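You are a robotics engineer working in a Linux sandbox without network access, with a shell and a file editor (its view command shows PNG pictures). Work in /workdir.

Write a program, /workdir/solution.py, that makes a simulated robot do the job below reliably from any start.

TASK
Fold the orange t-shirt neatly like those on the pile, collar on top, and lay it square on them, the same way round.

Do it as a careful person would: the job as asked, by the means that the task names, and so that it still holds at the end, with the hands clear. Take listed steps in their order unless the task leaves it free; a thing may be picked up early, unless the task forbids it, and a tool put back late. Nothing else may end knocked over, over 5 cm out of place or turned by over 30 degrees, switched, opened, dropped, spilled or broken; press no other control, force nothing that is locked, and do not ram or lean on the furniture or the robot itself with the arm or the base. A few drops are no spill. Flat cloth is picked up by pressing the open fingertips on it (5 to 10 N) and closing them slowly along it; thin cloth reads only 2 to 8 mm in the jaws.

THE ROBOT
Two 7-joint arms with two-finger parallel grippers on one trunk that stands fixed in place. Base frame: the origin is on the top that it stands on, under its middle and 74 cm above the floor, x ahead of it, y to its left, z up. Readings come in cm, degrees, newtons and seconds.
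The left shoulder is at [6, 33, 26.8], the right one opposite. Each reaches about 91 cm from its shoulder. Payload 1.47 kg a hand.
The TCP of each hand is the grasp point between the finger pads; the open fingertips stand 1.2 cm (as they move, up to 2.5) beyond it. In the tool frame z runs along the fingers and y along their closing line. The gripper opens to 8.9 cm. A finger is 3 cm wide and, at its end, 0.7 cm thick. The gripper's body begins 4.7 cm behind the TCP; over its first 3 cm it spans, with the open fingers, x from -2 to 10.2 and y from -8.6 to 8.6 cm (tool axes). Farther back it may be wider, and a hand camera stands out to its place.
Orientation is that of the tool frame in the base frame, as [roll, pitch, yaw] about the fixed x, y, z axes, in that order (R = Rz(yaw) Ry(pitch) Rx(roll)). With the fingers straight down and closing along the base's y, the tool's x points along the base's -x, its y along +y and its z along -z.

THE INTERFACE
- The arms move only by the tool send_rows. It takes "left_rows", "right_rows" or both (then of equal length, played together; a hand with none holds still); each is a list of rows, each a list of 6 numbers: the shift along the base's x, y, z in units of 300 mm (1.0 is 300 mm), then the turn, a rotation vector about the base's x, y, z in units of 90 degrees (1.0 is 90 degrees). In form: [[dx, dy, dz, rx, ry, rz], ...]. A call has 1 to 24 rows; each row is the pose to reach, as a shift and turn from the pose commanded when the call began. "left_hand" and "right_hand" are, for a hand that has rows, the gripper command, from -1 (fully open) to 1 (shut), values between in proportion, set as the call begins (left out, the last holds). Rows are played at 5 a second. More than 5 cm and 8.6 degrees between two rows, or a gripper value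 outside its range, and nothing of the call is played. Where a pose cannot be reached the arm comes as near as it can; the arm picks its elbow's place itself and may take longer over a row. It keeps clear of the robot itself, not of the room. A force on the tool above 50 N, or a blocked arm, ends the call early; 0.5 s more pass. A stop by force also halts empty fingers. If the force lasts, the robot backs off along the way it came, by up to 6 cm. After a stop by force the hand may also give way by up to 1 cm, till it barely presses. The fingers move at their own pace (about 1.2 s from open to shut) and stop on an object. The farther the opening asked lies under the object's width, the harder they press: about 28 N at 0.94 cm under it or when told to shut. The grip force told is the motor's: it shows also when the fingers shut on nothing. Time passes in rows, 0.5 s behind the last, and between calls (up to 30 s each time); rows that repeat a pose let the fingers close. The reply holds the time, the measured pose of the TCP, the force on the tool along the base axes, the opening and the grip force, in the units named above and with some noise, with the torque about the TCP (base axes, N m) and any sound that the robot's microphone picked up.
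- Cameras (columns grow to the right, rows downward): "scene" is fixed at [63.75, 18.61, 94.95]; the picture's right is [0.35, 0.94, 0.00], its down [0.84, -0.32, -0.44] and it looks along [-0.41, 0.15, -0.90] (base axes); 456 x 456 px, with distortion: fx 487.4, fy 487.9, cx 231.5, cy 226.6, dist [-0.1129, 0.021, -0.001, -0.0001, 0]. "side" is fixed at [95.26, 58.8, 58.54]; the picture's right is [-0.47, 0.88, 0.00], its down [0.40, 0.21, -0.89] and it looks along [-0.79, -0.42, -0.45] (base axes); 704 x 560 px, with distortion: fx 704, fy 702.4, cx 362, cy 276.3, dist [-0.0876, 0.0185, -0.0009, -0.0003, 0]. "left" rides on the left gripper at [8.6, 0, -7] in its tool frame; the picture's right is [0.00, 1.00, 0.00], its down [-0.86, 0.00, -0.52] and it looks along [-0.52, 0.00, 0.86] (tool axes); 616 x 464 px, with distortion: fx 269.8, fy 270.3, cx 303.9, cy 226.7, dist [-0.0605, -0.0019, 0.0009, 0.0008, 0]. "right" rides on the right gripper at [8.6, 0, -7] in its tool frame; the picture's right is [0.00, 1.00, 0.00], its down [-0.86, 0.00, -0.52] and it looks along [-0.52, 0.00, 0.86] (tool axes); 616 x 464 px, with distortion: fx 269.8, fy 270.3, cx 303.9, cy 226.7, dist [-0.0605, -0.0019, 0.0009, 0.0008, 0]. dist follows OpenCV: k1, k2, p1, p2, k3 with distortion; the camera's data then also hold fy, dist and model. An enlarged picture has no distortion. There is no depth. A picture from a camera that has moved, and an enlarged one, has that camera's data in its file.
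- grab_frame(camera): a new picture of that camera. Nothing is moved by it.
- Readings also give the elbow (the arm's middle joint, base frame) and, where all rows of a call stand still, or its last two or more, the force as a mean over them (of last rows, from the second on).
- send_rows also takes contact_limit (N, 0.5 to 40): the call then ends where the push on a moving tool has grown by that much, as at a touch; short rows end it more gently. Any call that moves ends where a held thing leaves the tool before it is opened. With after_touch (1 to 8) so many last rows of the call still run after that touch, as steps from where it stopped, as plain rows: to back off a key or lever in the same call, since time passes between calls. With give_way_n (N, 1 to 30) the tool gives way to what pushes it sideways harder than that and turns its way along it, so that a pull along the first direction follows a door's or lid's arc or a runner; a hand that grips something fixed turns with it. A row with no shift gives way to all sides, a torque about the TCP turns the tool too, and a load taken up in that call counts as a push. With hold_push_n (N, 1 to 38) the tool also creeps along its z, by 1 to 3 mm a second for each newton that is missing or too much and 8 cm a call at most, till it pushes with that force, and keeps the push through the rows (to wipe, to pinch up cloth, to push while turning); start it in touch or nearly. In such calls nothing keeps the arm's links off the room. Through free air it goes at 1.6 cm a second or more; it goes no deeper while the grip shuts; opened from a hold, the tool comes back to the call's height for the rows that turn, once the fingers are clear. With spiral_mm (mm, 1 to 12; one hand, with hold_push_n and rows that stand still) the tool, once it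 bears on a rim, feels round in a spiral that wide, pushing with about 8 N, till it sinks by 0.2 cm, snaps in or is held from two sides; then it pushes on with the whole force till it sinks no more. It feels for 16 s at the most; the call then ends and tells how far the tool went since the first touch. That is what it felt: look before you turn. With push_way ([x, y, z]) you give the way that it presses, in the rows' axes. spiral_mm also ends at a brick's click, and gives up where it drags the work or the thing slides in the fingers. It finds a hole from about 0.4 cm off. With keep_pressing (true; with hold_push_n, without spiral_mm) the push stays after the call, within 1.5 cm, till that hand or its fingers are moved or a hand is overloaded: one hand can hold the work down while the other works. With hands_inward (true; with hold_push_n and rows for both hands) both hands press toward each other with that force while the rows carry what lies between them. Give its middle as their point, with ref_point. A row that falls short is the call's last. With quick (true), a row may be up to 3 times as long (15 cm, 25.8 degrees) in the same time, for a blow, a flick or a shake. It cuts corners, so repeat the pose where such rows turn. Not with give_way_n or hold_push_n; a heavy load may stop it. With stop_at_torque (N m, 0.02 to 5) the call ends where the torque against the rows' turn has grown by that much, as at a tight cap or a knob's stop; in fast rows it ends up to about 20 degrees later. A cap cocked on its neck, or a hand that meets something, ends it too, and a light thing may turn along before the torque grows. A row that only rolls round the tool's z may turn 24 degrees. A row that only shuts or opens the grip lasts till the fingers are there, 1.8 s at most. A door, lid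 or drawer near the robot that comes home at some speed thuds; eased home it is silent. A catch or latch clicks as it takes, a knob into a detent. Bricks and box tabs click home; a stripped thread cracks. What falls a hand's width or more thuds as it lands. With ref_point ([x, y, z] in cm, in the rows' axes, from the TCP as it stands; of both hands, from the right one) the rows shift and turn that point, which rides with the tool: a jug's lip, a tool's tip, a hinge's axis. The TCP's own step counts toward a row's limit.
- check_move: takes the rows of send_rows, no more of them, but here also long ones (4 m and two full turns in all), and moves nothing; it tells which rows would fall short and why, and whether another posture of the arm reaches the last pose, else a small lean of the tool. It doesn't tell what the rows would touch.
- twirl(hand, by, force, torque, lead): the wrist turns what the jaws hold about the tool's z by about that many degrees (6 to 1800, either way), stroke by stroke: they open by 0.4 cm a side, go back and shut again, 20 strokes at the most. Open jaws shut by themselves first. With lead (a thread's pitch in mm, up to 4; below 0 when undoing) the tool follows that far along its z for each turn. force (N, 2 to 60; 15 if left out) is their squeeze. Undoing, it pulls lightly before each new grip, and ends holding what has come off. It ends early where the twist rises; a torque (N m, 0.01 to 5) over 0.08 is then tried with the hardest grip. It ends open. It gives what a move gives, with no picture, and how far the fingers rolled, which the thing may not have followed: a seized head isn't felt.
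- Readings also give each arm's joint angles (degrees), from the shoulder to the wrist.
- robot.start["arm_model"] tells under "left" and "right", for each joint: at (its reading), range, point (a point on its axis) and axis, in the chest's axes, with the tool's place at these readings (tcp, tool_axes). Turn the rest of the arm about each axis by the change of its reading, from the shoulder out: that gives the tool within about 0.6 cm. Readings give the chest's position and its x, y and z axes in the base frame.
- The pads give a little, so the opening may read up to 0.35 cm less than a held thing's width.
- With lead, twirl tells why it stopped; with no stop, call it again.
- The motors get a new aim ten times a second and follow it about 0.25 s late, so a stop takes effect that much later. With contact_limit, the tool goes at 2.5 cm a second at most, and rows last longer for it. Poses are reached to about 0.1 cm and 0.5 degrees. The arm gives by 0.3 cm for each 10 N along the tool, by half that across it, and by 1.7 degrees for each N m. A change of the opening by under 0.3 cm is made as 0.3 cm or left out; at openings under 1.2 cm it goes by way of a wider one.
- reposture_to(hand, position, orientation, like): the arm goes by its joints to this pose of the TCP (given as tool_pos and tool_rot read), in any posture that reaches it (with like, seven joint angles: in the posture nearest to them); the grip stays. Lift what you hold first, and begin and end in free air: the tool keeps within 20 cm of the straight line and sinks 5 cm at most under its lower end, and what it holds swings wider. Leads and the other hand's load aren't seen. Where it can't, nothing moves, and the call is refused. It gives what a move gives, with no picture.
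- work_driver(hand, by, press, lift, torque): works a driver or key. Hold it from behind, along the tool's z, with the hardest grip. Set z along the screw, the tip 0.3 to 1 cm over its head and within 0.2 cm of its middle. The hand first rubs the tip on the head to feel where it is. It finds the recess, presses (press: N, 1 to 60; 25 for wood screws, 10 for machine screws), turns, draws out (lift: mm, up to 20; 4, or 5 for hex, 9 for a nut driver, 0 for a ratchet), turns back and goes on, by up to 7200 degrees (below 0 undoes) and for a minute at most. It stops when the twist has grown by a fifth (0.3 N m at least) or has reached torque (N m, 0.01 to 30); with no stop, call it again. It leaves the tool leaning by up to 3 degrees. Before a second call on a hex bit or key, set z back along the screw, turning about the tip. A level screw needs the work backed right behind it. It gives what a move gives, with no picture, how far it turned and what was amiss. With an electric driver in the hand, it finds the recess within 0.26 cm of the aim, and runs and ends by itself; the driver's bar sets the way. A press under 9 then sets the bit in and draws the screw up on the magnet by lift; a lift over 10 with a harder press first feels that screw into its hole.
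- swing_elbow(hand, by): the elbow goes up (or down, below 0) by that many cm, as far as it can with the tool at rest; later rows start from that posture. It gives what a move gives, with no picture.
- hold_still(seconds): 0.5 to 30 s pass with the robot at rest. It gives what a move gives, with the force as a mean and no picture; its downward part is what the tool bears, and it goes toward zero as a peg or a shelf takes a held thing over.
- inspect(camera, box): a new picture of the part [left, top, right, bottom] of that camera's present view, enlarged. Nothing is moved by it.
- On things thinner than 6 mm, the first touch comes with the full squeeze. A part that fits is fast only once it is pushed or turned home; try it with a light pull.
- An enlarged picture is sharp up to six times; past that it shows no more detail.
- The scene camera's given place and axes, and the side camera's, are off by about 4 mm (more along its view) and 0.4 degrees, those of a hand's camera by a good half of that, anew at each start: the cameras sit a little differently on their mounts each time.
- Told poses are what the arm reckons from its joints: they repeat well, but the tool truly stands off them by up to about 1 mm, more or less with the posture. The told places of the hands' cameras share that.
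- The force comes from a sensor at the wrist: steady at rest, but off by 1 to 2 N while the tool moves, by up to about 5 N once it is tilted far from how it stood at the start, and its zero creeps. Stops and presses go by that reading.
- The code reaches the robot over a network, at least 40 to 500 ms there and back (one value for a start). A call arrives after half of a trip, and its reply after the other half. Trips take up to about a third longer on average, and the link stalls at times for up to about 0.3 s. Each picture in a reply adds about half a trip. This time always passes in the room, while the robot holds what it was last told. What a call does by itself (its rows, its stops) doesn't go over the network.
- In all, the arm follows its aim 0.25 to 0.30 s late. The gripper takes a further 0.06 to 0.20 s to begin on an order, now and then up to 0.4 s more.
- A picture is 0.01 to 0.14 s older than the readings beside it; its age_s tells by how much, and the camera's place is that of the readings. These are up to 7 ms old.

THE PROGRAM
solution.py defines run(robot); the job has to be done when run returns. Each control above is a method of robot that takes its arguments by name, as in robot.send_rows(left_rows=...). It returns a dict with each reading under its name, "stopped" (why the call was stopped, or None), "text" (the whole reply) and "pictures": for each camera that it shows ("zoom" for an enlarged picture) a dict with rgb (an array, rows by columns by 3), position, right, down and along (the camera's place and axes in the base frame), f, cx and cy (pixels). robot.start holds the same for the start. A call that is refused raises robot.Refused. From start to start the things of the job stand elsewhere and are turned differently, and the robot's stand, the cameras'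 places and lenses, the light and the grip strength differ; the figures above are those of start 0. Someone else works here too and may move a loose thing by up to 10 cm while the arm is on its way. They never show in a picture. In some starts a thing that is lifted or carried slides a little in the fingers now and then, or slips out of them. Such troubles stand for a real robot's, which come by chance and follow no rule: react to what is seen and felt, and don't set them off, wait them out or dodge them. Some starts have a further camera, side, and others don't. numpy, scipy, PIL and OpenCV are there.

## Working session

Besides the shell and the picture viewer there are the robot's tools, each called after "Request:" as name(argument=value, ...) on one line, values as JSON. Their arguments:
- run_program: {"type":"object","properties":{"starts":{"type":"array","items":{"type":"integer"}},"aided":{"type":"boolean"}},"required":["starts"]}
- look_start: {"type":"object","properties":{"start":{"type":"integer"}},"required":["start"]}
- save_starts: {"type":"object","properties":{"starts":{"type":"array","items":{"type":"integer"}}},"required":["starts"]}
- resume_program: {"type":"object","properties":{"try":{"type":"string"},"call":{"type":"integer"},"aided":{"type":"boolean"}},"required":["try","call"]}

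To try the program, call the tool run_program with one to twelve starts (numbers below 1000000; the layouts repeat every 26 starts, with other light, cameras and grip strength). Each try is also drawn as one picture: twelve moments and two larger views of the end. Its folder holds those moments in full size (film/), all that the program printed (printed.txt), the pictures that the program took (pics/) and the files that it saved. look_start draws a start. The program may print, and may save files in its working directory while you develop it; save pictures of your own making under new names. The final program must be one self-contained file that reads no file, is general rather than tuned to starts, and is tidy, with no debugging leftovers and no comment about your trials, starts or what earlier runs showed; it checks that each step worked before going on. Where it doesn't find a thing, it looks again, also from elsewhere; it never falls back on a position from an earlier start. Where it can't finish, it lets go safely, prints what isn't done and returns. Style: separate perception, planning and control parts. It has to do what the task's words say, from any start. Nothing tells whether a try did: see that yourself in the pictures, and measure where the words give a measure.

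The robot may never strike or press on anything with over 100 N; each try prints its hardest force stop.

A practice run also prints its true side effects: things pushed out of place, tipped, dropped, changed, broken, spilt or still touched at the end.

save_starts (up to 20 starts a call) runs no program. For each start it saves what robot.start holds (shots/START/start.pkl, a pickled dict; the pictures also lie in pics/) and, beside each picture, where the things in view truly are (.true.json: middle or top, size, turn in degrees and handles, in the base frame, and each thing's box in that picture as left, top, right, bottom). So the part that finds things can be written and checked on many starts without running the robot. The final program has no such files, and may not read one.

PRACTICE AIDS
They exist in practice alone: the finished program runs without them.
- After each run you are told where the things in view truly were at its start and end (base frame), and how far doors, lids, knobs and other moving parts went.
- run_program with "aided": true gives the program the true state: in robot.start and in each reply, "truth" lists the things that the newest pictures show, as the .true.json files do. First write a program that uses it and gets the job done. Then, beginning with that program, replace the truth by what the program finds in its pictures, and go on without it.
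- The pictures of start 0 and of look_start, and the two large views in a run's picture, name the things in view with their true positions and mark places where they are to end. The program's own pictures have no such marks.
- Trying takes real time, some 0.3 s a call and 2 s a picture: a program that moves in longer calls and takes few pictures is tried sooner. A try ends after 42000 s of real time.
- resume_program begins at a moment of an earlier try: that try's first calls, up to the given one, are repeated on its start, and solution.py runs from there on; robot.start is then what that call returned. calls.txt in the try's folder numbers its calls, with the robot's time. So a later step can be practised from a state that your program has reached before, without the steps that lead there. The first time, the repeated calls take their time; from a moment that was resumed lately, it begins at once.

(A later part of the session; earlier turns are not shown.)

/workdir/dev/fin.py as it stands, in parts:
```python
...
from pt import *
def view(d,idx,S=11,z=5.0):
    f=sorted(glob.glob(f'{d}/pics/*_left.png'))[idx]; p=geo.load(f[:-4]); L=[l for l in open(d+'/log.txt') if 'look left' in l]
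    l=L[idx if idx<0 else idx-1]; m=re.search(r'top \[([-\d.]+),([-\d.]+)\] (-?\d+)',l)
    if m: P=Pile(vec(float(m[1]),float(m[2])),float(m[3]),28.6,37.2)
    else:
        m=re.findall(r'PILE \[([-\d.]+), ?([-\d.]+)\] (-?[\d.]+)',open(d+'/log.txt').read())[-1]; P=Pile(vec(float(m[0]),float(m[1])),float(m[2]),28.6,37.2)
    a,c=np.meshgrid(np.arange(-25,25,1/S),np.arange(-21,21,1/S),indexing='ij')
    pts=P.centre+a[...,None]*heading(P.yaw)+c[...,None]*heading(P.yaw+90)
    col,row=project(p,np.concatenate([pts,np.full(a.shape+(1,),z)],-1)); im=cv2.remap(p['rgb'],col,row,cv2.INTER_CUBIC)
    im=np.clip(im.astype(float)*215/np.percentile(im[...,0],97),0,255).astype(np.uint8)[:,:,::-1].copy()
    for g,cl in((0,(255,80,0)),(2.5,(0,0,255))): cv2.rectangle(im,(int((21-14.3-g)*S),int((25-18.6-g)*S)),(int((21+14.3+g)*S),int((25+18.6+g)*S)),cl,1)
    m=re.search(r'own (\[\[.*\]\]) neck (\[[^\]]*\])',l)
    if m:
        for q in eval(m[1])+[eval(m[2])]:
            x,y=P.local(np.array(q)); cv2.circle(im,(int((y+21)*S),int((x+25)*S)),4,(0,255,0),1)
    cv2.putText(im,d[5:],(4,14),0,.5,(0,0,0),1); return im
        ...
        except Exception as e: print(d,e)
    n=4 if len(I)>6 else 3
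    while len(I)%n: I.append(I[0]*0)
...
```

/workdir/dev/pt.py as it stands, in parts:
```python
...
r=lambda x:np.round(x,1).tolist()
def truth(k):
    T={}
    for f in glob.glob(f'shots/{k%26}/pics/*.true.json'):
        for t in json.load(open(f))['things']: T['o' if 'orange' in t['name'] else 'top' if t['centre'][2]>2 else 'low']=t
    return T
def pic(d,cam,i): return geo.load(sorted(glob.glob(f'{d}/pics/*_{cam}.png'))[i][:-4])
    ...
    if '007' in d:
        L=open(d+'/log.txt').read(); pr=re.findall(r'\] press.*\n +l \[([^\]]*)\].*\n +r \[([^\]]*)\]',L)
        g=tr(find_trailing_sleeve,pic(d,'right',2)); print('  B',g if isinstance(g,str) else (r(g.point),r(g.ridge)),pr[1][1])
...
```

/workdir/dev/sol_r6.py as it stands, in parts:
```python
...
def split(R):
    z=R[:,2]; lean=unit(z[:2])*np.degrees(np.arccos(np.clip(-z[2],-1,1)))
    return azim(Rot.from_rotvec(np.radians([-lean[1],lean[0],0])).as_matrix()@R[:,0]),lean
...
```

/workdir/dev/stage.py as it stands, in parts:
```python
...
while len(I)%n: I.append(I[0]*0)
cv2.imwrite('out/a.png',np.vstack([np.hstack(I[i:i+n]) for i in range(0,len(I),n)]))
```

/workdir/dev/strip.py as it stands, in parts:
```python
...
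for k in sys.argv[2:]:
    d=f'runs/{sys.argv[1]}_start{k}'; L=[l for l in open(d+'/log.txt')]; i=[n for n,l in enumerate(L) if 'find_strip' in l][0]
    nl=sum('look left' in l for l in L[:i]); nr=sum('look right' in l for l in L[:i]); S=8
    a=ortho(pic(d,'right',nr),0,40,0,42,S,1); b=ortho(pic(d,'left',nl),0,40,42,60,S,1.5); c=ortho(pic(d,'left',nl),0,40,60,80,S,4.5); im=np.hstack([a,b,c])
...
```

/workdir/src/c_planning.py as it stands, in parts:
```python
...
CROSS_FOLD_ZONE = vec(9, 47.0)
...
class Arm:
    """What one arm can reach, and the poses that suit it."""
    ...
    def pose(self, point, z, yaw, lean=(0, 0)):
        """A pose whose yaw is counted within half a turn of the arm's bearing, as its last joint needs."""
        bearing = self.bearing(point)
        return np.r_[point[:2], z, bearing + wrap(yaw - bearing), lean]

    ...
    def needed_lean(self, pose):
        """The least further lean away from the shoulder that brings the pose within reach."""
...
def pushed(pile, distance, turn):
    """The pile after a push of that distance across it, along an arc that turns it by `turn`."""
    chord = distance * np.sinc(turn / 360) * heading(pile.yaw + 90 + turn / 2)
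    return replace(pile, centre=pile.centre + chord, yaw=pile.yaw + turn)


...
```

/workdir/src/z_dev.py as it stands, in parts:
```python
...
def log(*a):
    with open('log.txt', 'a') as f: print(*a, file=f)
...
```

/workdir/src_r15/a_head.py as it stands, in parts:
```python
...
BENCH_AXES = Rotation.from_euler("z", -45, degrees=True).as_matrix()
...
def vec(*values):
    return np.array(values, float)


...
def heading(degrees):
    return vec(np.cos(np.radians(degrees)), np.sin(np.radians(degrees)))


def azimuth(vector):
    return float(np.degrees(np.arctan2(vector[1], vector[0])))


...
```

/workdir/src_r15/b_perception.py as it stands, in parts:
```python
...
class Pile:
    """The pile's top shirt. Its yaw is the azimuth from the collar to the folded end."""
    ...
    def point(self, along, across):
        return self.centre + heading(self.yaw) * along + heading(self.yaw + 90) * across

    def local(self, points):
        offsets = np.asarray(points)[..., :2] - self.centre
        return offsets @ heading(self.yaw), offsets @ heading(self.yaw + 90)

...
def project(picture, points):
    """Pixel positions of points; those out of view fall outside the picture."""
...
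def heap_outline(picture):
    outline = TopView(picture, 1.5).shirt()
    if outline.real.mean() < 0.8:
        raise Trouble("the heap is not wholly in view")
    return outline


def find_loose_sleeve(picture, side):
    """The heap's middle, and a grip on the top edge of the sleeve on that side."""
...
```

```bash
cd /workdir; cat > dev/hm.py <<'E'
# height maps by plane sweep from the three views before each STEREO line: hm.py round starts...
import sys,re; sys.path.insert(0,'dev')
from pt import *
S=8
def maps(d):
    L=open(d+'/log.txt').read().split('\n'); out=[]
    for i in [n for n,l in enumerate(L) if l.startswith('STEREO')]:
        looks=[l for l in L[:i] if 'look left' in l]; n=len(looks); ps=[pic(d,'left',n-j) for j in(2,1,0)]
        m=re.search(r'top \[([-\d.]+),([-\d.]+)\] (-?\d+)',looks[-1]); P=Pile(vec(float(m[1]),float(m[2])),float(m[3]),27.3,35.2); top=re.search(r'top ([\d.]+)',looks[-1])[1]
        a,c=np.meshgrid(np.arange(-23,23,1/S),np.arange(-19,19,1/S),indexing='ij'); pts=P.centre+a[...,None]*heading(P.yaw)+c[...,None]*heading(P.yaw+90)
        zs=np.arange(3,10,.2); G=[]
        for p in ps:
            g=np.log(cv2.GaussianBlur(p['rgb'].astype(np.float32).sum(2),(0,0),.7)+9); G.append(g-cv2.GaussianBlur(g,(0,0),6))
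        C=[];R=[];B=lambda x:cv2.GaussianBlur(x,(0,0),S*.7)
        for z in zs:
            q=np.concatenate([pts,np.full(a.shape+(1,),z)],-1); cr=[project(p,q) for p in ps]; W=[cv2.remap(g,*x,cv2.INTER_LINEAR) for g,x in zip(G,cr)]
            W=[w-B(w) for w in W]; W=[w/np.sqrt(B(w*w)+1e-5) for w in W]
            C.append(cv2.GaussianBlur(B(W[0]*W[1])+B(W[1]*W[2])+B(W[0]*W[2]),(0,0),S*.4)); R.append([cv2.remap(p['rgb'],*x,cv2.INTER_LINEAR) for p,x in zip(ps,cr)])
        k=cv2.medianBlur(np.argmax(C,0).astype(np.uint8),9); Z=zs[k]; R=np.array(R); ii,jj=np.indices(k.shape)
        im=R[k,:,ii,jj].astype(float).mean(2); z5=R[9].astype(float); o=(z5[...,0]>2.1*z5[...,2]).all(0).astype(np.uint8)
        cs=max(cv2.findContours(cv2.morphologyEx(o,cv2.MORPH_OPEN,np.ones((3,3))),cv2.RETR_EXTERNAL,cv2.CHAIN_APPROX_NONE)[0],key=cv2.contourArea); o=cv2.drawContours(o*0,[cs],0,1,-1)>0
        im=np.clip(im*215/np.percentile(im[...,0],97),0,255).astype(np.uint8)[:,:,::-1].copy()
        h=cv2.applyColorMap(np.clip((Z-3.9)/4.5*255,0,255).astype(np.uint8),cv2.COLORMAP_TURBO)*o[...,None].astype(np.uint8)
        for x in(im,h): cv2.rectangle(x,(int((19-13.65)*S),int((23-17.6)*S)),(int((19+13.65)*S),int((23+17.6)*S)),(255,255,255),1)
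        ed=lambda y:(lambda w:r([-c[w].min()-13.65,c[w].max()-13.65]))(o&(abs(a-y)<.5))
        print(d[5:],'top',top,'ends',r([-a[o].min()-17.6,a[o].max()-17.6]),'sides',[ed(y) for y in(-11,-4,4,14)],'size',r([np.ptp(c[o]),np.ptp(a[o])]),'z50/95',r(np.percentile(Z[o]-3.9,[50,95])))
        cv2.putText(im,d[5:],(4,14),0,.5,(0,0,0),1); out+=[im,h] if not out else [h]
    return out
rows=[np.hstack(m) for m in (maps(f'runs/{sys.argv[1]}_start{k}') for k in sys.argv[2:]) if m]
n=2 if rows[0].shape[1]>700 or len(rows)<5 else 3
while len(rows)%n: rows.append(rows[0]*0)
cv2.imwrite('out/a.png',np.vstack([np.hstack(rows[i:i+n]) for i in range(0,len(rows),n)]))
E
python3 dev/hm.py 017 2 5 9 13; for k in 2 5 9 13; do echo == $k; grep -E 'stretch|spread_shoulder \||tuck_sides \||find_strip|pinch_layers \||pinch \|' runs/017_start$k/log.txt | sed -E 's/ el-?[0-9]+ j7 -?[0-9]+//g; s/[a-z_]+\///g' | cut -c1-170; done
```

```text
017_start2 top 8.1 ends [0.5, 0.5] sides [[-9.0, 1.8], [0.7, 0.1], [-0.5, -0.2], [-0.9, -1.4]] size [30.0, 36.2] z50/95 [2.9, 3.9]
017_start2 top 8.1 ends [0.5, 0.8] sides [[-7.5, 1.8], [0.7, 0.2], [-0.5, -0.2], [-0.8, -1.4]] size [30.0, 36.5] z50/95 [2.9, 3.9]
017_start5 top 8.4 ends [1.0, 1.0] sides [[-9.5, 2.3], [0.7, 1.6], [-0.5, 1.1], [-1.4, 0.1]] size [31.1, 37.2] z50/95 [2.9, 4.3]
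017_start5 top 8.4 ends [1.0, 1.1] sides [[-8.8, 2.5], [0.7, 1.7], [-0.4, 1.1], [-1.2, 0.1]] size [31.1, 37.4] z50/95 [2.7, 4.1]
017_start9 top 7.7 ends [-0.9, 1.5] sides [[-2.2, 1.1], [-0.9, 0.8], [-1.5, 0.3], [-1.8, -1.2]] size [28.0, 35.9] z50/95 [2.5, 3.5]
017_start9 top 7.7 ends [-0.7, 1.3] sides [[-1.5, 1.1], [-0.8, 0.8], [-1.4, 0.2], [-1.5, -1.0]] size [28.0, 35.8] z50/95 [2.5, 3.5]
017_start13 top 8.1 ends [0.3, 0.8] sides [[-9.2, 1.7], [1.8, 1.2], [0.2, 0.7], [-6.5, 0.2]] size [31.5, 36.2] z50/95 [2.5, 3.5]
017_start13 top 8.1 ends [0.3, 0.9] sides [[-7.2, 1.7], [1.8, 1.1], [0.2, 0.7], [-1.4, 0.3]] size [31.5, 36.4] z50/95 [2.3, 3.5]
== 2
t=17.0 pinch | l [23.8,20.5,5.4] L0 F[0.1,0.1,0.2] w0.49 
t=26.6 pinch | r [10.3,17.5,5.3] L0 F[0.4,0.1,-0.2] w0.32 
t=43.5 pinch | l [25.5,43.3,5.1] L0 F[-0.1,-0.0,0.1] w0.41 
t=46.8 spread_shoulder | l [11.9,66.5,61.0] L25 F[0.1,0.1,-1.0] w0.41 | r [12.0,15.0,58.0] L8 F[0.1,0.1,-0.5] w0.32 
t=48.1 stretch | l [12.0,67.7,61.0] L26 F[0.1,-0.8,-0.8] w0.41 | r [12.0,15.0,58.0] L8 F[0.1,0.0,-0.5] w0.32 
t=49.4 stretch | l [12.0,68.9,60.9] L28 F[-0.2,-0.5,-0.7] w0.41 | r [12.0,15.0,58.0] L8 F[0.4,0.2,-0.4] w0.32 
t=50.7 stretch | l [11.9,70.1,61.0] L29 F[0.0,-0.6,-0.4] w0.41 | r [12.0,15.0,58.0] L8 F[0.5,0.6,-0.5] w0.32 
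t=52.1 stretch | l [12.0,71.2,60.9] L30 F[-0.3,-1.3,-0.8] w0.41 | r [12.0,15.0,58.0] L8 F[0.4,1.3,-0.6] w0.32 
t=56.8 spread_shoulder | l [35.0,70.8,7.0] L0 F[-0.2,-0.6,0.0] w0.41 | r [35.0,15.0,4.0] L0 F[-0.2,0.2,0.1] w0.32 
t=66.1 pinch | r [14.8,14.1,5.2] L0 F[0.4,0.2,-0.2] w0.35 
t=70.0 tuck_sides | l [26.0,69.0,59.2] L37 F[-0.3,0.1,-1.1] w0.41 | r [26.0,9.5,56.4] L0 F[-0.0,0.3,-0.7] w0.35 
t=71.3 stretch | l [26.0,70.2,59.2] L38 F[-0.4,-0.8,-0.9] w0.41 | r [26.0,9.5,56.4] L0 F[0.1,0.4,-0.6] w0.35 
t=72.7 stretch | l [26.0,71.3,59.2] L39 F[0.0,-1.1,-0.9] w0.41 | r [26.0,9.5,56.4] L0 F[-0.1,1.2,-0.7] w0.35 
t=74.0 stretch | l [26.0,72.5,59.2] L40 F[-0.1,-2.5,-1.2] w0.41 | r [26.0,9.5,56.4] L0 F[0.2,2.5,-0.6] w0.35 
t=79.3 tuck_sides | l [29.6,71.7,6.0] L0 F[-0.4,-0.4,-0.3] w0.41 | r [30.6,9.5,3.3] L0 F[-1.0,1.0,2.4] w0.35 
   > find_strip Strip yaw 91.1 collar 4.9 len 46.2 [[[7.0, 13.0], [32.4, 13.5]], [[6.8, 25.0], [32.2, 25.5]], [[6.5, 41.0], [32.0, 41.5]]][25.4, 25.5, 25.5]
t=91.0 pinch_layers | l [11.1,40.8,2.9] L0 F[-0.0,1.7,5.9] w0.73 | r [26.4,41.2,3.5] L32 F[1.1,1.5,6.7] w0.73 
t=92.7 pinch_layers | l [11.0,40.7,5.9] L0 F[-0.1,0.2,-0.6] w0.73 | r [26.3,41.0,6.1] L32 F[0.2,0.2,-0.1] w0.73 
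== 5
t=17.4 pinch | l [25.8,35.2,5.3] L0 F[0.0,0.0,-0.1] w0.48 
t=27.7 pinch | r [9.0,43.5,5.2] L0 F[0.3,0.3,0.1] w0.32 
t=44.6 pinch | l [25.3,43.7,5.2] L0 F[-0.2,-0.1,-0.4] w0.36 
t=47.9 spread_shoulder | l [12.0,66.5,61.0] L25 F[0.8,-0.2,-1.2] w0.36 | r [12.0,15.0,57.9] L8 F[-0.1,0.6,-0.8] w0.32 
t=49.2 stretch | l [12.0,67.7,61.0] L26 F[0.4,-0.2,-1.5] w0.36 | r [12.0,15.0,57.9] L8 F[-0.2,0.6,-0.6] w0.32 
t=50.5 stretch | l [12.0,68.9,61.0] L28 F[0.6,-0.2,-1.3] w0.36 | r [12.0,15.0,57.9] L8 F[-0.1,0.9,-0.4] w0.32 
t=51.9 stretch | l [12.0,70.1,61.0] L29 F[0.7,-0.6,-1.3] w0.36 | r [12.0,15.0,57.9] L8 F[-0.1,0.9,-0.7] w0.32 
t=53.2 stretch | l [12.0,71.3,60.9] L30 F[0.5,-1.1,-1.5] w0.36 | r [12.0,15.0,57.9] L8 F[0.1,1.4,-0.6] w0.32 
t=54.5 stretch | l [12.0,72.5,61.0] L31 F[0.8,-1.6,-1.4] w0.36 | r [12.0,15.0,57.9] L8 F[0.1,2.2,-0.7] w0.32 
t=58.5 spread_shoulder | l [35.1,71.6,6.9] L1 F[0.6,-0.6,-0.9] w0.36 | r [35.0,15.0,4.0] L0 F[-0.1,1.1,-0.1] w0.32 
t=67.2 pinch | r [14.7,15.0,5.3] L0 F[0.3,0.8,-0.3] w0.41 
t=70.3 tuck_sides | l [26.0,68.9,59.2] L37 F[0.9,-0.2,-1.4] w0.36 | r [26.0,9.5,56.5] L0 F[0.1,1.1,-0.9] w0.41 
t=71.7 stretch | l [26.0,70.2,59.2] L38 F[0.8,-0.7,-1.5] w0.36 | r [26.0,9.5,56.5] L0 F[-0.0,1.1,-0.5] w0.41 
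t=73.0 stretch | l [26.0,71.3,59.2] L39 F[1.0,-1.4,-1.3] w0.36 | r [26.0,9.5,56.5] L0 F[0.3,1.8,-0.7] w0.41 
t=74.3 stretch | l [26.0,72.5,59.2] L40 F[0.8,-2.8,-1.5] w0.36 | r [26.0,9.5,56.5] L0 F[0.1,3.3,-0.6] w0.41 
t=80.9 tuck_sides | l [29.6,71.8,7.1] L0 F[0.3,-0.4,0.8] w0.36 | r [30.6,9.6,3.3] L0 F[-0.9,0.8,1.2] w0.41 
   > find_strip Strip yaw 90.8 collar 6.1 len 45.3 [[[6.0, 14.2], [32.0, 14.6]], [[6.3, 26.2], [31.7, 26.6]], [[6.0, 42.2], [31.5, 42.6]]][26.0, 25.4, 25.5]
t=91.5 pinch_layers | l [8.6,42.3,3.0] L1 F[0.6,1.2,6.8] w0.8 | r [28.0,42.7,3.3] L32 F[0.4,1.0,6.5] w0.71 
t=92.5 pinch_layers | l [8.5,42.2,5.7] L0 F[-0.4,0.4,-0.5] w0.71 | r [27.9,42.3,5.6] L32 F[-0.1,-0.2,-0.8] w0.71 
== 9
t=18.2 pinch | l [21.9,42.9,5.4] L0 F[-0.1,-0.0,-0.3] w0.49 
t=26.9 pinch | r [9.6,38.9,5.2] L0 F[0.5,-0.1,0.4] w0.32 
t=42.6 pinch | l [24.8,42.8,5.3] L0 F[0.0,-0.1,0.2] w0.4 
t=45.9 spread_shoulder | l [12.0,66.4,61.0] L25 F[-0.4,-0.6,-1.0] w0.4 | r [12.0,15.0,58.0] L8 F[0.1,0.3,-0.5] w0.29 
t=47.2 stretch | l [12.0,67.7,61.0] L27 F[-0.1,-0.7,-1.2] w0.4 | r [12.0,15.0,58.0] L8 F[0.1,0.4,-0.5] w0.29 
t=48.4 stretch | l [12.0,68.9,61.0] L28 F[-0.2,-0.5,-1.2] w0.4 | r [12.0,15.0,58.0] L8 F[0.1,0.6,-0.5] w0.29 
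t=49.7 stretch | l [12.0,70.1,60.9] L29 F[-0.4,-1.1,-1.3] w0.4 | r [12.0,15.0,58.0] L8 F[-0.0,1.0,-0.5] w0.29 
t=51.0 stretch | l [12.0,71.2,61.0] L30 F[-0.2,-1.5,-1.1] w0.4 | r [12.0,15.0,58.0] L8 F[0.1,1.6,-0.5] w0.29 
t=55.0 spread_shoulder | l [35.0,71.0,6.9] L0 F[-0.3,-0.8,-0.2] w0.4 | r [35.0,15.0,4.0] L0 F[-0.1,0.6,0.3] w0.29 
t=63.5 pinch | r [15.2,14.1,5.3] L0 F[0.8,0.8,0.3] w0.36 
t=66.5 tuck_sides | l [26.0,69.0,59.2] L37 F[-0.6,-0.4,-1.0] w0.4 | r [26.0,9.5,56.5] L0 F[0.6,0.2,-0.8] w0.36 
t=67.8 stretch | l [26.0,70.1,59.2] L38 F[-0.6,-0.8,-1.1] w0.4 | r [26.0,9.5,56.5] L0 F[0.7,0.4,-0.9] w0.36 
t=69.1 stretch | l [25.9,71.4,59.2] L39 F[-0.6,-1.4,-1.2] w0.4 | r [26.0,9.5,56.5] L0 F[0.8,1.2,-0.8] w0.36 
t=70.3 stretch | l [26.0,72.5,59.3] L40 F[-0.6,-2.6,-1.5] w0.4 | r [26.0,9.5,56.5] L0 F[0.8,2.5,-0.8] w0.36 
t=75.4 tuck_sides | l [29.6,71.9,7.2] L0 F[-0.3,-0.3,0.7] w0.4 | r [30.5,9.5,3.4] L0 F[-1.0,-0.1,2.5] w0.36 
   > find_strip Strip yaw 92.3 collar 5.5 len 45.7 [[[8.1, 13.8], [32.1, 14.8]], [[7.1, 25.8], [31.3, 26.7]], [[6.3, 41.8], [31.2, 42.7]]][23.9, 24.2, 25.0]
t=86.5 pinch_layers | l [12.0,41.5,3.0] L0 F[0.4,0.1,9.5] w0.79 | r [24.5,42.1,3.3] L32 F[0.1,0.7,10.3] w0.68 
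t=87.6 pinch_layers | l [11.8,41.3,5.6] L0 F[0.1,-0.3,-0.5] w0.76 | r [24.6,41.8,5.8] L32 F[0.2,0.1,-0.1] w0.68 
== 13
t=19.6 pinch | l [12.8,49.6,5.3] L0 F[0.2,0.5,-0.1] w0.47 
t=30.9 pinch | r [1.0,42.7,4.9] L0 F[0.1,0.2,-1.2] w0.31 
t=51.3 pinch | l [23.4,45.0,5.2] L0 F[-0.3,-0.0,-0.1] w0.43 
t=54.7 spread_shoulder | l [12.0,66.4,61.0] L25 F[-0.1,-0.1,-0.8] w0.43 | r [12.0,15.0,58.0] L8 F[-0.0,0.1,-1.1] w0.31 
t=56.1 stretch | l [12.0,67.7,60.9] L27 F[-0.1,-0.1,-0.9] w0.43 | r [12.0,15.0,58.0] L8 F[0.2,0.5,-0.8] w0.31 
t=57.5 stretch | l [12.0,68.9,60.9] L28 F[-0.3,-0.3,-1.0] w0.43 | r [12.0,15.0,58.0] L8 F[-0.0,0.6,-1.0] w0.31 
t=58.9 stretch | l [12.0,70.1,61.0] L29 F[-0.3,-0.4,-1.0] w0.43 | r [12.0,15.0,58.0] L8 F[0.3,0.7,-0.8] w0.31 
t=61.1 stretch | l [12.0,71.3,61.0] L30 F[-0.1,-0.8,-0.8] w0.43 | r [12.0,15.1,58.0] L8 F[0.2,1.2,-0.8] w0.31 
t=62.5 stretch | l [12.0,72.5,61.0] L31 F[-0.4,-1.5,-0.8] w0.43 | r [12.0,15.1,58.0] L8 F[0.2,1.6,-0.9] w0.31 
t=66.7 spread_shoulder | l [35.0,71.5,6.9] L1 F[-0.5,-0.5,-0.6] w0.43 | r [35.0,15.0,4.0] L0 F[-0.1,0.6,0.0] w0.31 
t=75.8 pinch | r [14.9,14.3,5.3] L0 F[0.1,0.4,-0.3] w0.35 
t=79.0 tuck_sides | l [26.0,69.0,59.2] L37 F[-0.2,-0.4,-0.7] w0.43 | r [26.0,9.5,56.5] L0 F[0.3,0.3,-1.0] w0.35 
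t=80.4 stretch | l [25.9,70.2,59.2] L38 F[-0.1,-0.6,-0.9] w0.43 | r [26.0,9.5,56.5] L0 F[0.1,0.6,-1.1] w0.35 
t=81.8 stretch | l [25.9,71.3,59.3] L39 F[-0.1,-1.1,-0.7] w0.43 | r [26.0,9.5,56.5] L0 F[0.2,1.1,-1.1] w0.35 
t=83.2 stretch | l [26.0,72.6,59.2] L40 F[-0.2,-2.5,-0.8] w0.43 | r [26.0,9.5,56.5] L0 F[0.3,2.1,-1.1] w0.35 
t=89.2 tuck_sides | l [29.6,72.1,6.0] L0 F[-0.4,-0.8,0.0] w0.39 | r [30.5,9.5,3.4] L0 F[-1.1,1.1,1.9] w0.35 
   > find_strip Strip yaw 90.9 collar 6.3 len 45.1 [[[6.1, 14.4], [31.8, 14.8]], [[5.3, 26.4], [31.3, 26.8]], [[5.0, 42.4], [31.5, 42.8]]][25.7, 26.0, 26.5]
t=102.7 pinch_layers | l [8.7,42.3,3.0] L1 F[0.5,2.8,7.0] w0.62 | r [26.8,42.7,3.4] L32 F[-0.1,-0.7,9.8] w0.82 
t=104.5 pinch_layers | l [8.5,42.1,5.7] L0 F[-0.2,0.1,-0.2] w0.62 | r [26.8,42.3,5.8] L32 F[-0.1,0.4,-0.9] w0.74 
```

View /workdir/out/a.png

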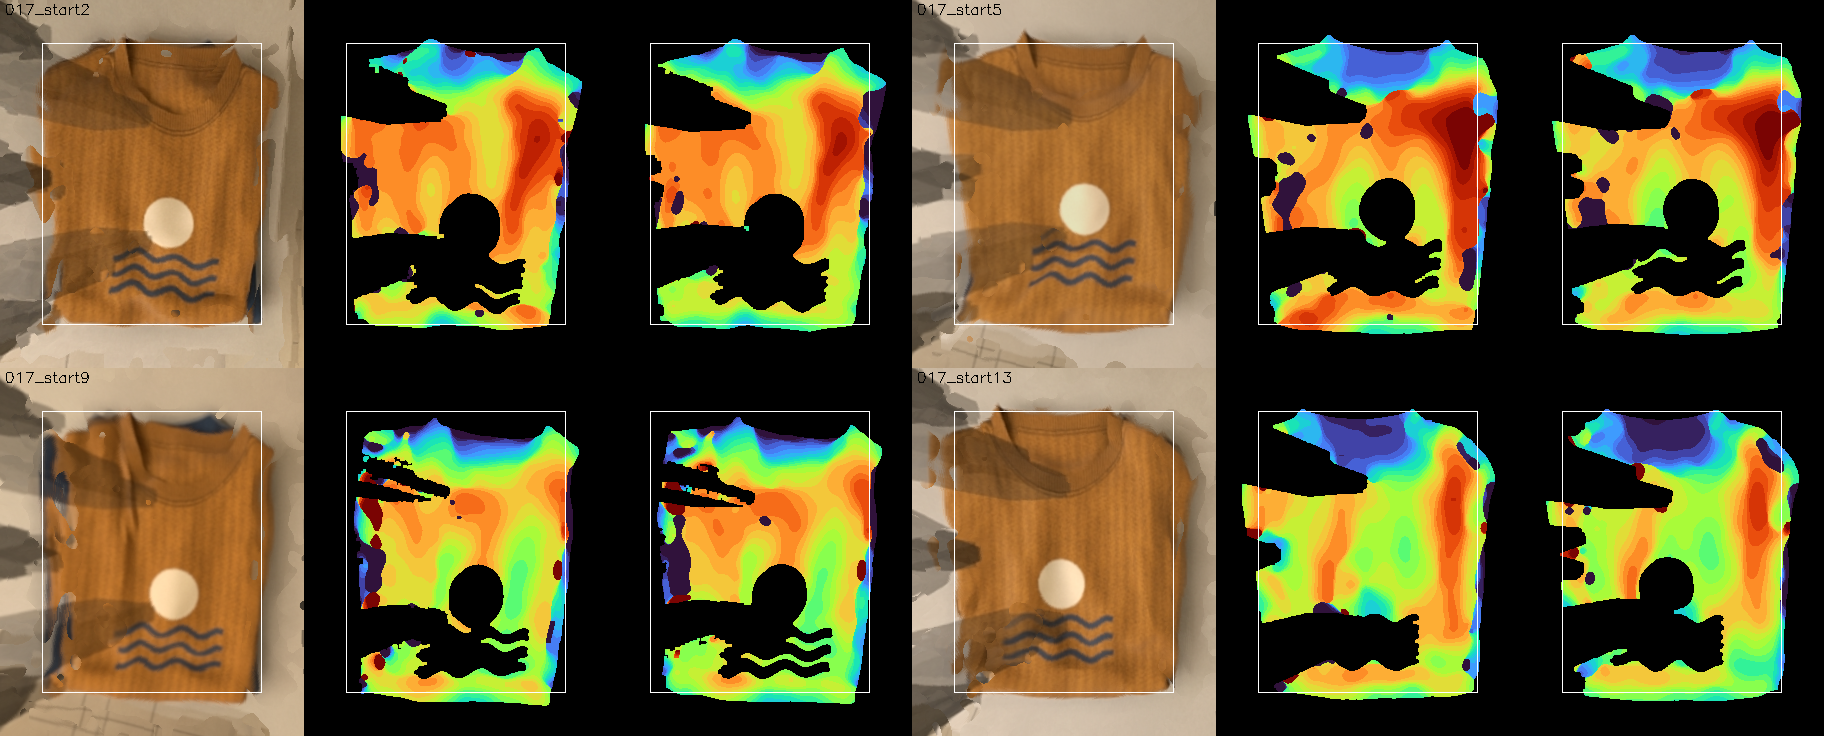

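```bash
cd /workdir; sed -i 's/28\.6,37\.2/27.3,35.2/g; s/21-14\.3-g/21-13.65-g/; s/25-18\.6-g/25-17.6-g/; s/21+14\.3+g/21+13.65+g/; s/25+18\.6+g/25+17.6+g/; s/S=11,z=5.0/S=10,z=5.6/; s/n=4 if len(I)>6 else 3/n=4 if len(I) in(4,7,8) else 3/' dev/fin.py; python3 dev/fin.py 017 -7 2 5 9 13; cp out/a.png out/b.png; python3 dev/stage.py find_shoulder 017 2 5 9 13; cp out/a.png out/c.png; python3 dev/strip.py 017 2 5 9 13; python3 - <<'E'
import cv2,numpy as np
I=[cv2.imread(f'/workdir/out/{n}.png') for n in 'bca']; W=max(i.shape[1] for i in I)
cv2.imwrite('/workdir/out/a.png',np.vstack([np.pad(i,((0,0),(0,W-i.shape[1]),(0,0))) for i in I]))
E
cut -c1-190 runs/017_start20/log.txt
```

```text
variant 20 {'hem': 9.9, 'shoulder': 7.3, 'reversal': 28.6, 'inside': 6.5, 'fold': 0.2, 'opening': 8.9, 'newtons': 7.0, 'prelean': 32, 'leans': (53, 37), 'taut': 0.4, 'over': 0.0, 'pitch': 0,
t=2.2 fetch_pile/go_high | l [3.3,59.8,44.3] L12 F[-0.0,0.6,0.2] w8.88 el-21 j7 10 | r [38.3,9.9,35.3] L0 F[0.3,0.0,0.2] w8.88 el21 j7 -72 
t=3.8 fetch_pile/go_high | l [5.1,59.1,48.9] L17 F[0.1,0.4,0.0] w8.88 el-21 j7 -51 | r [41.0,-0.0,36.0] L0 F[-0.1,-0.1,0.4] w8.88 el16 j7 -49 
   look left  own [[6.7,51.3,0.1],[-4.5,48.0,1.8],[11.3,54.3,0.1],[4.3,27.2,0.1]] neck [-13.6,45.5,1.3] top 8.3 size None
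   > find_pile Pile [13.4, 75.6] 8.8 27.2x35.1
   look left  own [[6.7,51.3,0.1],[-4.5,48.0,1.8],[11.3,54.3,0.1],[4.3,27.2,0.1]] neck [-13.6,45.5,1.3] top 8.3 size None
   > find_sleeve_side 38.2
   > plan_fetch -8 0
t=8.8 fetch_pile/push_pile | l [11.9,85.1,15.2] L0 F[0.2,0.1,0.5] w8.88 el-7 j7 34 
t=10.5 fetch_pile/go_high | l [5.1,59.1,48.7] L17 F[0.6,0.4,-0.1] w8.88 el-22 j7 -50 | r [41.0,0.0,36.0] L0 F[-0.1,-0.1,0.0] w8.88 el16 j7 -49 
   look left  own [[6.6,48.8,0.1],[-4.4,47.8,1.9],[12.3,50.9,0.1],[4.3,27.2,0.1]] neck [-13.6,45.5,1.3] top 8.9 size None
   > track_pile Pile [15.1, 67.4] 11.1 27.2x35.1
   look left  own [[6.6,48.8,0.1],[-4.4,47.8,1.9],[12.3,50.9,0.1],[4.3,27.2,0.1]] neck [-13.6,45.5,1.3] top 8.9 size None
   > find_loose_sleeve [1.0, 41.9] Grip [10.4, 48.4] 14
t=13.2 take_sleeves/grip/pinch/press | l [10.5,48.3,3.9] L0 F[0.4,-0.5,2.5] w6.08 el-14 j7 -20 
t=14.2 take_sleeves/grip/pinch/press | l [10.4,48.3,3.8] L0 F[0.3,-1.1,2.9] w6.05 el-14 j7 -20 
t=15.1 take_sleeves/grip/pinch/press | l [10.4,48.4,3.6] L0 F[0.4,-1.4,3.0] w6.05 el-14 j7 -20 
t=16.0 take_sleeves/grip/pinch/press | l [10.4,48.4,3.5] L0 F[0.5,-0.9,3.0] w6.05 el-14 j7 -20 
t=16.9 take_sleeves/grip/pinch/press | l [10.4,48.4,3.4] L0 F[0.6,-1.0,2.9] w6.05 el-14 j7 -20 
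t=17.8 take_sleeves/grip/pinch/press | l [10.4,48.4,3.3] L0 F[0.2,-1.1,3.2] w6.05 el-14 j7 -20 
t=18.7 take_sleeves/grip/pinch/press | l [10.4,48.4,3.2] L0 F[0.1,-1.1,3.5] w6.05 el-14 j7 -20 
t=19.6 take_sleeves/grip/pinch/press | l [10.4,48.4,3.2] L0 F[0.1,-0.9,3.4] w6.05 el-14 j7 -20 
t=20.6 take_sleeves/grip/pinch/press | l [10.4,48.4,3.1] L0 F[0.6,-0.9,3.8] w6.05 el-14 j7 -20 
real 589
```

View /workdir/out/a.png

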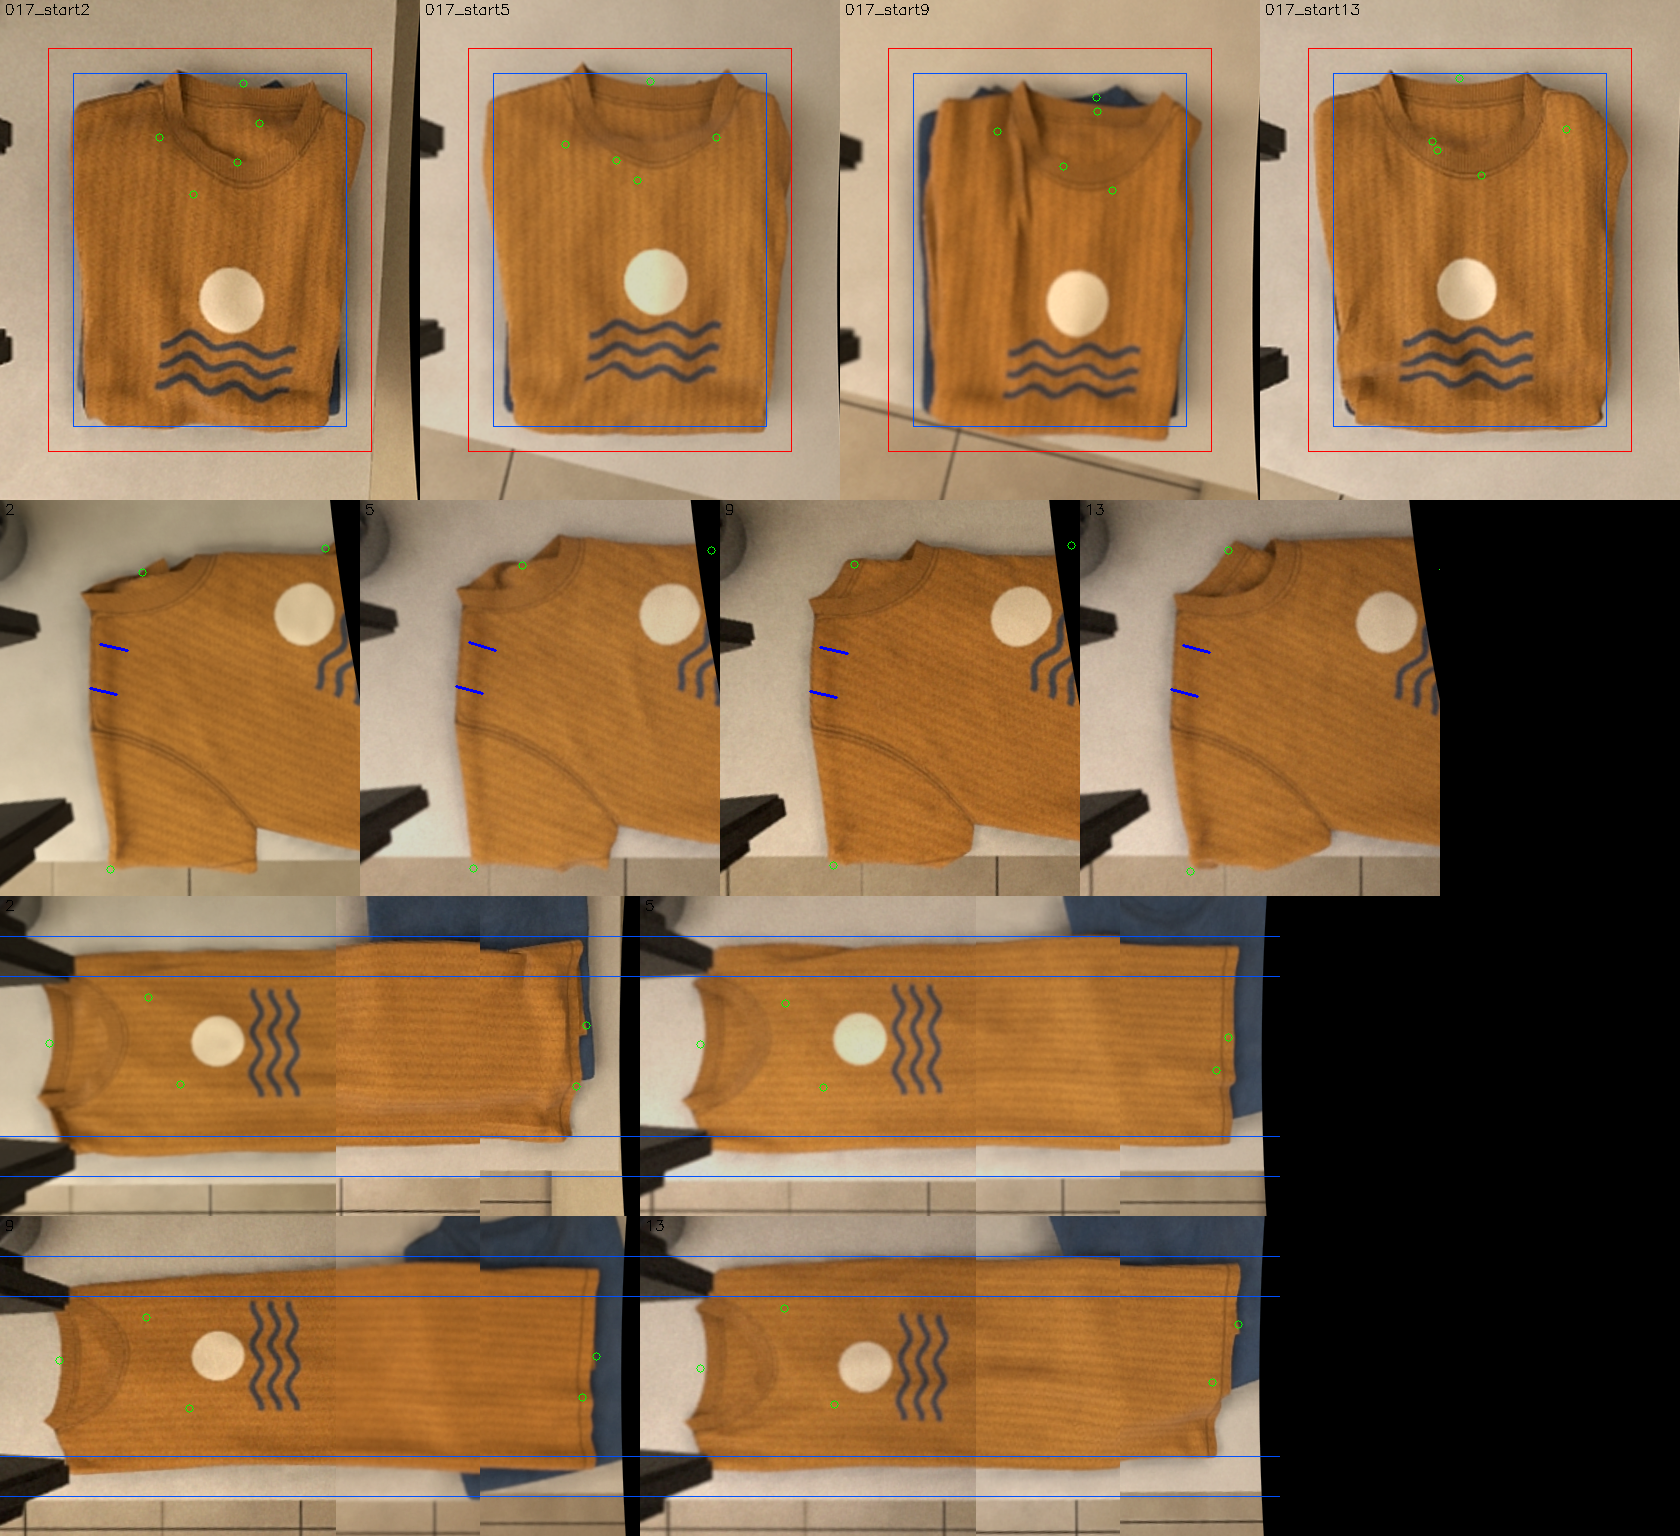

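```bash
cd /workdir; cat > dev/gap.py <<'E'
import sys,re,pickle; sys.path.insert(0,'dev')
from pt import *
K=dict(inside=4.5,leans=(50,33)); exec(open('src/c_planning.py').read())
R=Arm(vec(27.6,-19.1,26.8)); B=lambda x:(BENCH_AXES.T@np.array(x))[:2]
p=pic('runs/015_start1','left',1); O=heap_outline(p).points[::4]; g=find_loose_sleeve(p,20)[1]; T0=truth(1)['o']
F=np.array([g.point+s*3.7*heading(g.ridge+90)+x*heading(g.ridge) for s in(-1,1) for x in(-1.5,1.5)])
def move(X,T):
    a0,b0,a,b=B(T0['own_corners'][2]),B(T0['own_corners'][3]),B(T['own_corners'][2]),B(T['own_corners'][3]); t=np.radians(azimuth(a-b)-azimuth(a0-b0))
    return (X-a0)@np.array([[np.cos(t),np.sin(t)],[-np.sin(t),np.cos(t)]])+a
def leans(P): return [np.linalg.norm(R.needed_lean(R.pose(P.point(a,-6.8),z,90))) for a,z in((-18.2,39.9),(15,7.9))]
def gap(P,X):
    a,c=P.local(X); return np.maximum(abs(a)-17.6,abs(c)-13.65).min()
for k in range(26):
    T=truth(k)
    if 'top' not in T: print(k,'no pile truth'); continue
    P=Pile(B(T['top']['centre']),T['top']['yaw']-45,27.3,35.2); X=move(O,T['o']); G=move(F,T['o']); near=X[np.linalg.norm(X-G.mean(0),axis=1)<10]; out=[]
    C=[(d,t,pushed(P,d,t)) for d in range(-22,13) for t in range(-15,22,3) if abs(np.radians(t))*25<=abs(d)]
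    C=[(d,t,Q,leans(Q)) for d,t,Q in C if Q.local(CROSS_FOLD_ZONE)[1]<-13.65]
    for lim in((50,36),(58,46)):
        ok=[c for c in C if c[3][0]<=lim[0] and c[3][1]<=lim[1]]
        d,t,Q,l=max(ok,key=lambda c:min(gap(c[2],G),gap(c[2],near)+1,6)-.02*abs(c[0])-.002*abs(c[1])); out.append(f'{d:3d} {t:3d} lean {l[0]:.0f}/{l[1]:.0f} gap heap {gap(Q,X):4.1f} sleeve {gap(Q,near):4.1f} fing {gap(Q,G):4.1f}')
    print(k,r(P.centre),round(P.yaw),' | '.join(out))
E
python3 dev/gap.py; grep -h 'lay_on_pile |' runs/017_start*/log.txt | sed -E 's/ el-?[0-9]+ j7 -?[0-9]+//g' | cut -c1-150
```

```text
0 [7.7, 82.0] 2 -16  12 lean 48/33 gap heap -5.8 sleeve  3.3 fing  8.9 | -13  12 lean 57/46 gap heap -2.8 sleeve  6.2 fing 11.9
1 [9.8, 77.6] 12 -11   0 lean 50/34 gap heap  3.0 sleeve  9.3 fing 14.7 |  -9   0 lean 55/41 gap heap  5.0 sleeve 11.3 fing 16.7
2 [6.1, 51.3] -3   9  12 lean 44/13 gap heap 19.6 sleeve 21.3 fing 26.1 |  10   0 lean 57/8 gap heap 19.9 sleeve 19.9 fing 24.4
3 [10.0, 75.9] -9 -10  21 lean 49/31 gap heap  1.6 sleeve  1.6 fing  6.2 |  -9  18 lean 55/31 gap heap  2.4 sleeve  2.4 fing  6.9
4 [2.5, 81.1] 22 -16  -6 lean 49/35 gap heap -4.7 sleeve  4.0 fing  9.6 | -14  -6 lean 54/43 gap heap -2.7 sleeve  6.0 fing 11.6
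5 [10.0, 71.2] 8  -5   6 lean 47/33 gap heap -1.0 sleeve 10.5 fing 16.2 |  -3   3 lean 56/38 gap heap  1.5 sleeve 12.1 fing 17.8
6 [10.3, 75.7] -5  -9  18 lean 50/34 gap heap -4.0 sleeve  1.5 fing  6.7 |  -8  18 lean 52/38 gap heap -3.1 sleeve  2.4 fing  7.7
7 [6.5, 71.6] -7  -8  18 lean 48/23 gap heap  0.5 sleeve  1.4 fing  6.1 |  -7  15 lean 54/24 gap heap  2.2 sleeve  2.2 fing  6.8
8 [5.3, 75.6] 10 -10   6 lean 48/34 gap heap -3.5 sleeve  6.0 fing 11.7 |  -8   3 lean 58/38 gap heap -1.1 sleeve  7.7 fing 13.3
9 [11.2, 80.6] 17 -14  -6 lean 48/33 gap heap -0.2 sleeve  3.5 fing  8.5 | -11  -6 lean 57/46 gap heap  2.7 sleeve  6.5 fing 11.5
10 [1.2, 81.7] 21 -17  -3 lean 47/36 gap heap -5.9 sleeve  4.3 fing 10.0 | -15  -3 lean 52/44 gap heap -3.9 sleeve  6.3 fing 12.0
11 [11.4, 77.4] 14 -11  -3 lean 48/32 gap heap -3.3 sleeve  0.9 fing  6.1 |  -8  -3 lean 57/44 gap heap -0.9 sleeve  3.9 fing  9.1
12 [11.7, 50.2] 3  11   0 lean 45/11 gap heap 18.9 sleeve 19.8 fing 24.5 |  11   0 lean 45/11 gap heap 18.9 sleeve 19.8 fing 24.5
13 [1.6, 77.3] 14 -13   3 lean 48/32 gap heap -5.8 sleeve -5.7 fing -0.7 | -10   3 lean 57/44 gap heap -4.0 sleeve -2.7 fing  2.3
14 [3.9, 81.2] 1 -16  15 lean 49/33 gap heap -5.3 sleeve  4.5 fing 10.2 | -14  15 lean 55/41 gap heap -3.3 sleeve  6.5 fing 12.2
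15 [6.4, 73.8] -2  -8  18 lean 49/35 gap heap -3.5 sleeve  8.4 fing 14.1 |  -7  15 lean 55/35 gap heap -2.2 sleeve  8.8 fing 14.5
16 [10.0, 78.6] -10 -13  21 lean 50/29 gap heap -3.8 sleeve  5.7 fing 11.4 | -11  21 lean 55/35 gap heap -1.8 sleeve  7.7 fing 13.3
17 [1.6, 80.6] -12 -21  21 lean 49/13 gap heap -9.9 sleeve  0.3 fing  3.7 | -20  18 lean 55/14 gap heap -9.1 sleeve  1.3 fing  3.7
18 [11.5, 74.3] -9  -9  18 lean 49/26 gap heap -3.0 sleeve -0.4 fing  4.9 |  -8  15 lean 55/27 gap heap -2.3 sleeve  0.8 fing  6.0
19 [11.7, 76.2] 10 -10   3 lean 46/33 gap heap -5.9 sleeve  5.0 fing 10.7 |  -7   0 lean 57/41 gap heap -2.3 sleeve  7.9 fing 13.6
20 [13.4, 75.4] 9  -9   0 lean 49/30 gap heap -5.6 sleeve -5.6 fing -1.1 |  -6   0 lean 58/41 gap heap -2.6 sleeve -2.6 fing  1.9
21 [12.7, 78.6] 6 -12   3 lean 50/30 gap heap  1.1 sleeve  1.1 fing  5.8 |  -9   6 lean 55/46 gap heap  3.1 sleeve  4.0 fing  8.7
22 [8.5, 77.4] -1 -11  15 lean 49/34 gap heap -3.6 sleeve  2.0 fing  7.5 |  -9  15 lean 55/42 gap heap -2.2 sleeve  4.0 fing  9.4
23 [9.2, 80.5] -11 -16  21 lean 49/25 gap heap -4.2 sleeve -0.3 fing  4.9 | -13  21 lean 57/34 gap heap -2.2 sleeve  2.7 fing  7.9
24 [12.2, 77.3] -4 -11  18 lean 45/34 gap heap -5.0 sleeve -4.3 fing  0.5 |  -8  15 lean 57/42 gap heap -2.4 sleeve -1.4 fing  3.4
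25 no pile truth
t=108.5 lay_on_pile | l [8.4,37.1,40.0] L1 F[-0.1,0.2,-0.6] w0.62 | r [27.1,37.3,39.8] L32 F[-0.1,0.6,-1.4] w0.74 
t=113.0 lay_on_pile | l [-15.4,70.6,40.1] L1 F[-0.1,0.1,-0.4] w0.62 | r [-9.2,53.0,39.8] L48 F[0.7,0.3,-1.1] w0.7 
t=118.2 lay_on_pile | l [16.0,81.5,8.1] L1 F[-1.1,-0.3,1.2] w0.62 | r [22.1,64.0,8.1] L39 F[-2.9,-0.5,4.2] w0.74 
t=95.9 lay_on_pile | l [10.9,35.7,40.1] L0 F[-0.2,0.4,-0.8] w0.73 | r [26.6,35.9,39.8] L32 F[0.4,0.0,-0.2] w0.73 
t=100.5 lay_on_pile | l [-12.3,67.6,40.1] L0 F[0.6,0.4,-0.6] w0.73 | r [-11.5,51.9,39.8] L50 F[-0.1,0.4,-0.6] w0.73 
t=105.6 lay_on_pile | l [21.1,69.2,8.1] L15 F[-0.8,0.4,0.5] w0.73 | r [21.8,53.5,8.1] L36 F[-2.3,-0.2,4.2] w0.73 
t=96.5 lay_on_pile | l [8.4,37.1,40.3] L1 F[-0.3,0.1,-0.9] w0.71 | r [28.1,37.3,40.1] L32 F[-0.2,0.2,-0.9] w0.71 
t=100.9 lay_on_pile | l [-9.3,75.3,40.3] L1 F[0.2,0.2,-0.5] w0.71 | r [-4.6,56.1,40.1] L50 F[-0.2,0.1,-1.2] w0.68 
t=105.8 lay_on_pile | l [23.5,83.2,8.2] L17 F[-2.5,-1.0,3.4] w0.77 | r [28.2,64.0,8.0] L51 F[-1.4,-0.4,2.6] w0.71 
t=90.7 lay_on_pile | l [11.8,36.4,39.7] L0 F[0.2,-0.1,-1.0] w0.76 | r [25.0,36.8,39.5] L32 F[0.1,0.5,-0.3] w0.68 
t=94.6 lay_on_pile | l [-4.5,69.3,39.7] L0 F[0.1,-0.5,-0.9] w0.76 | r [-1.2,56.6,39.5] L48 F[-0.0,0.1,-0.7] w0.68 
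t=99.3 lay_on_pile | l [28.5,77.6,7.9] L14 F[-1.6,-1.1,2.5] w0.76 | r [31.7,65.0,7.9] L56 F[-3.0,-0.4,3.5] w0.72 
```

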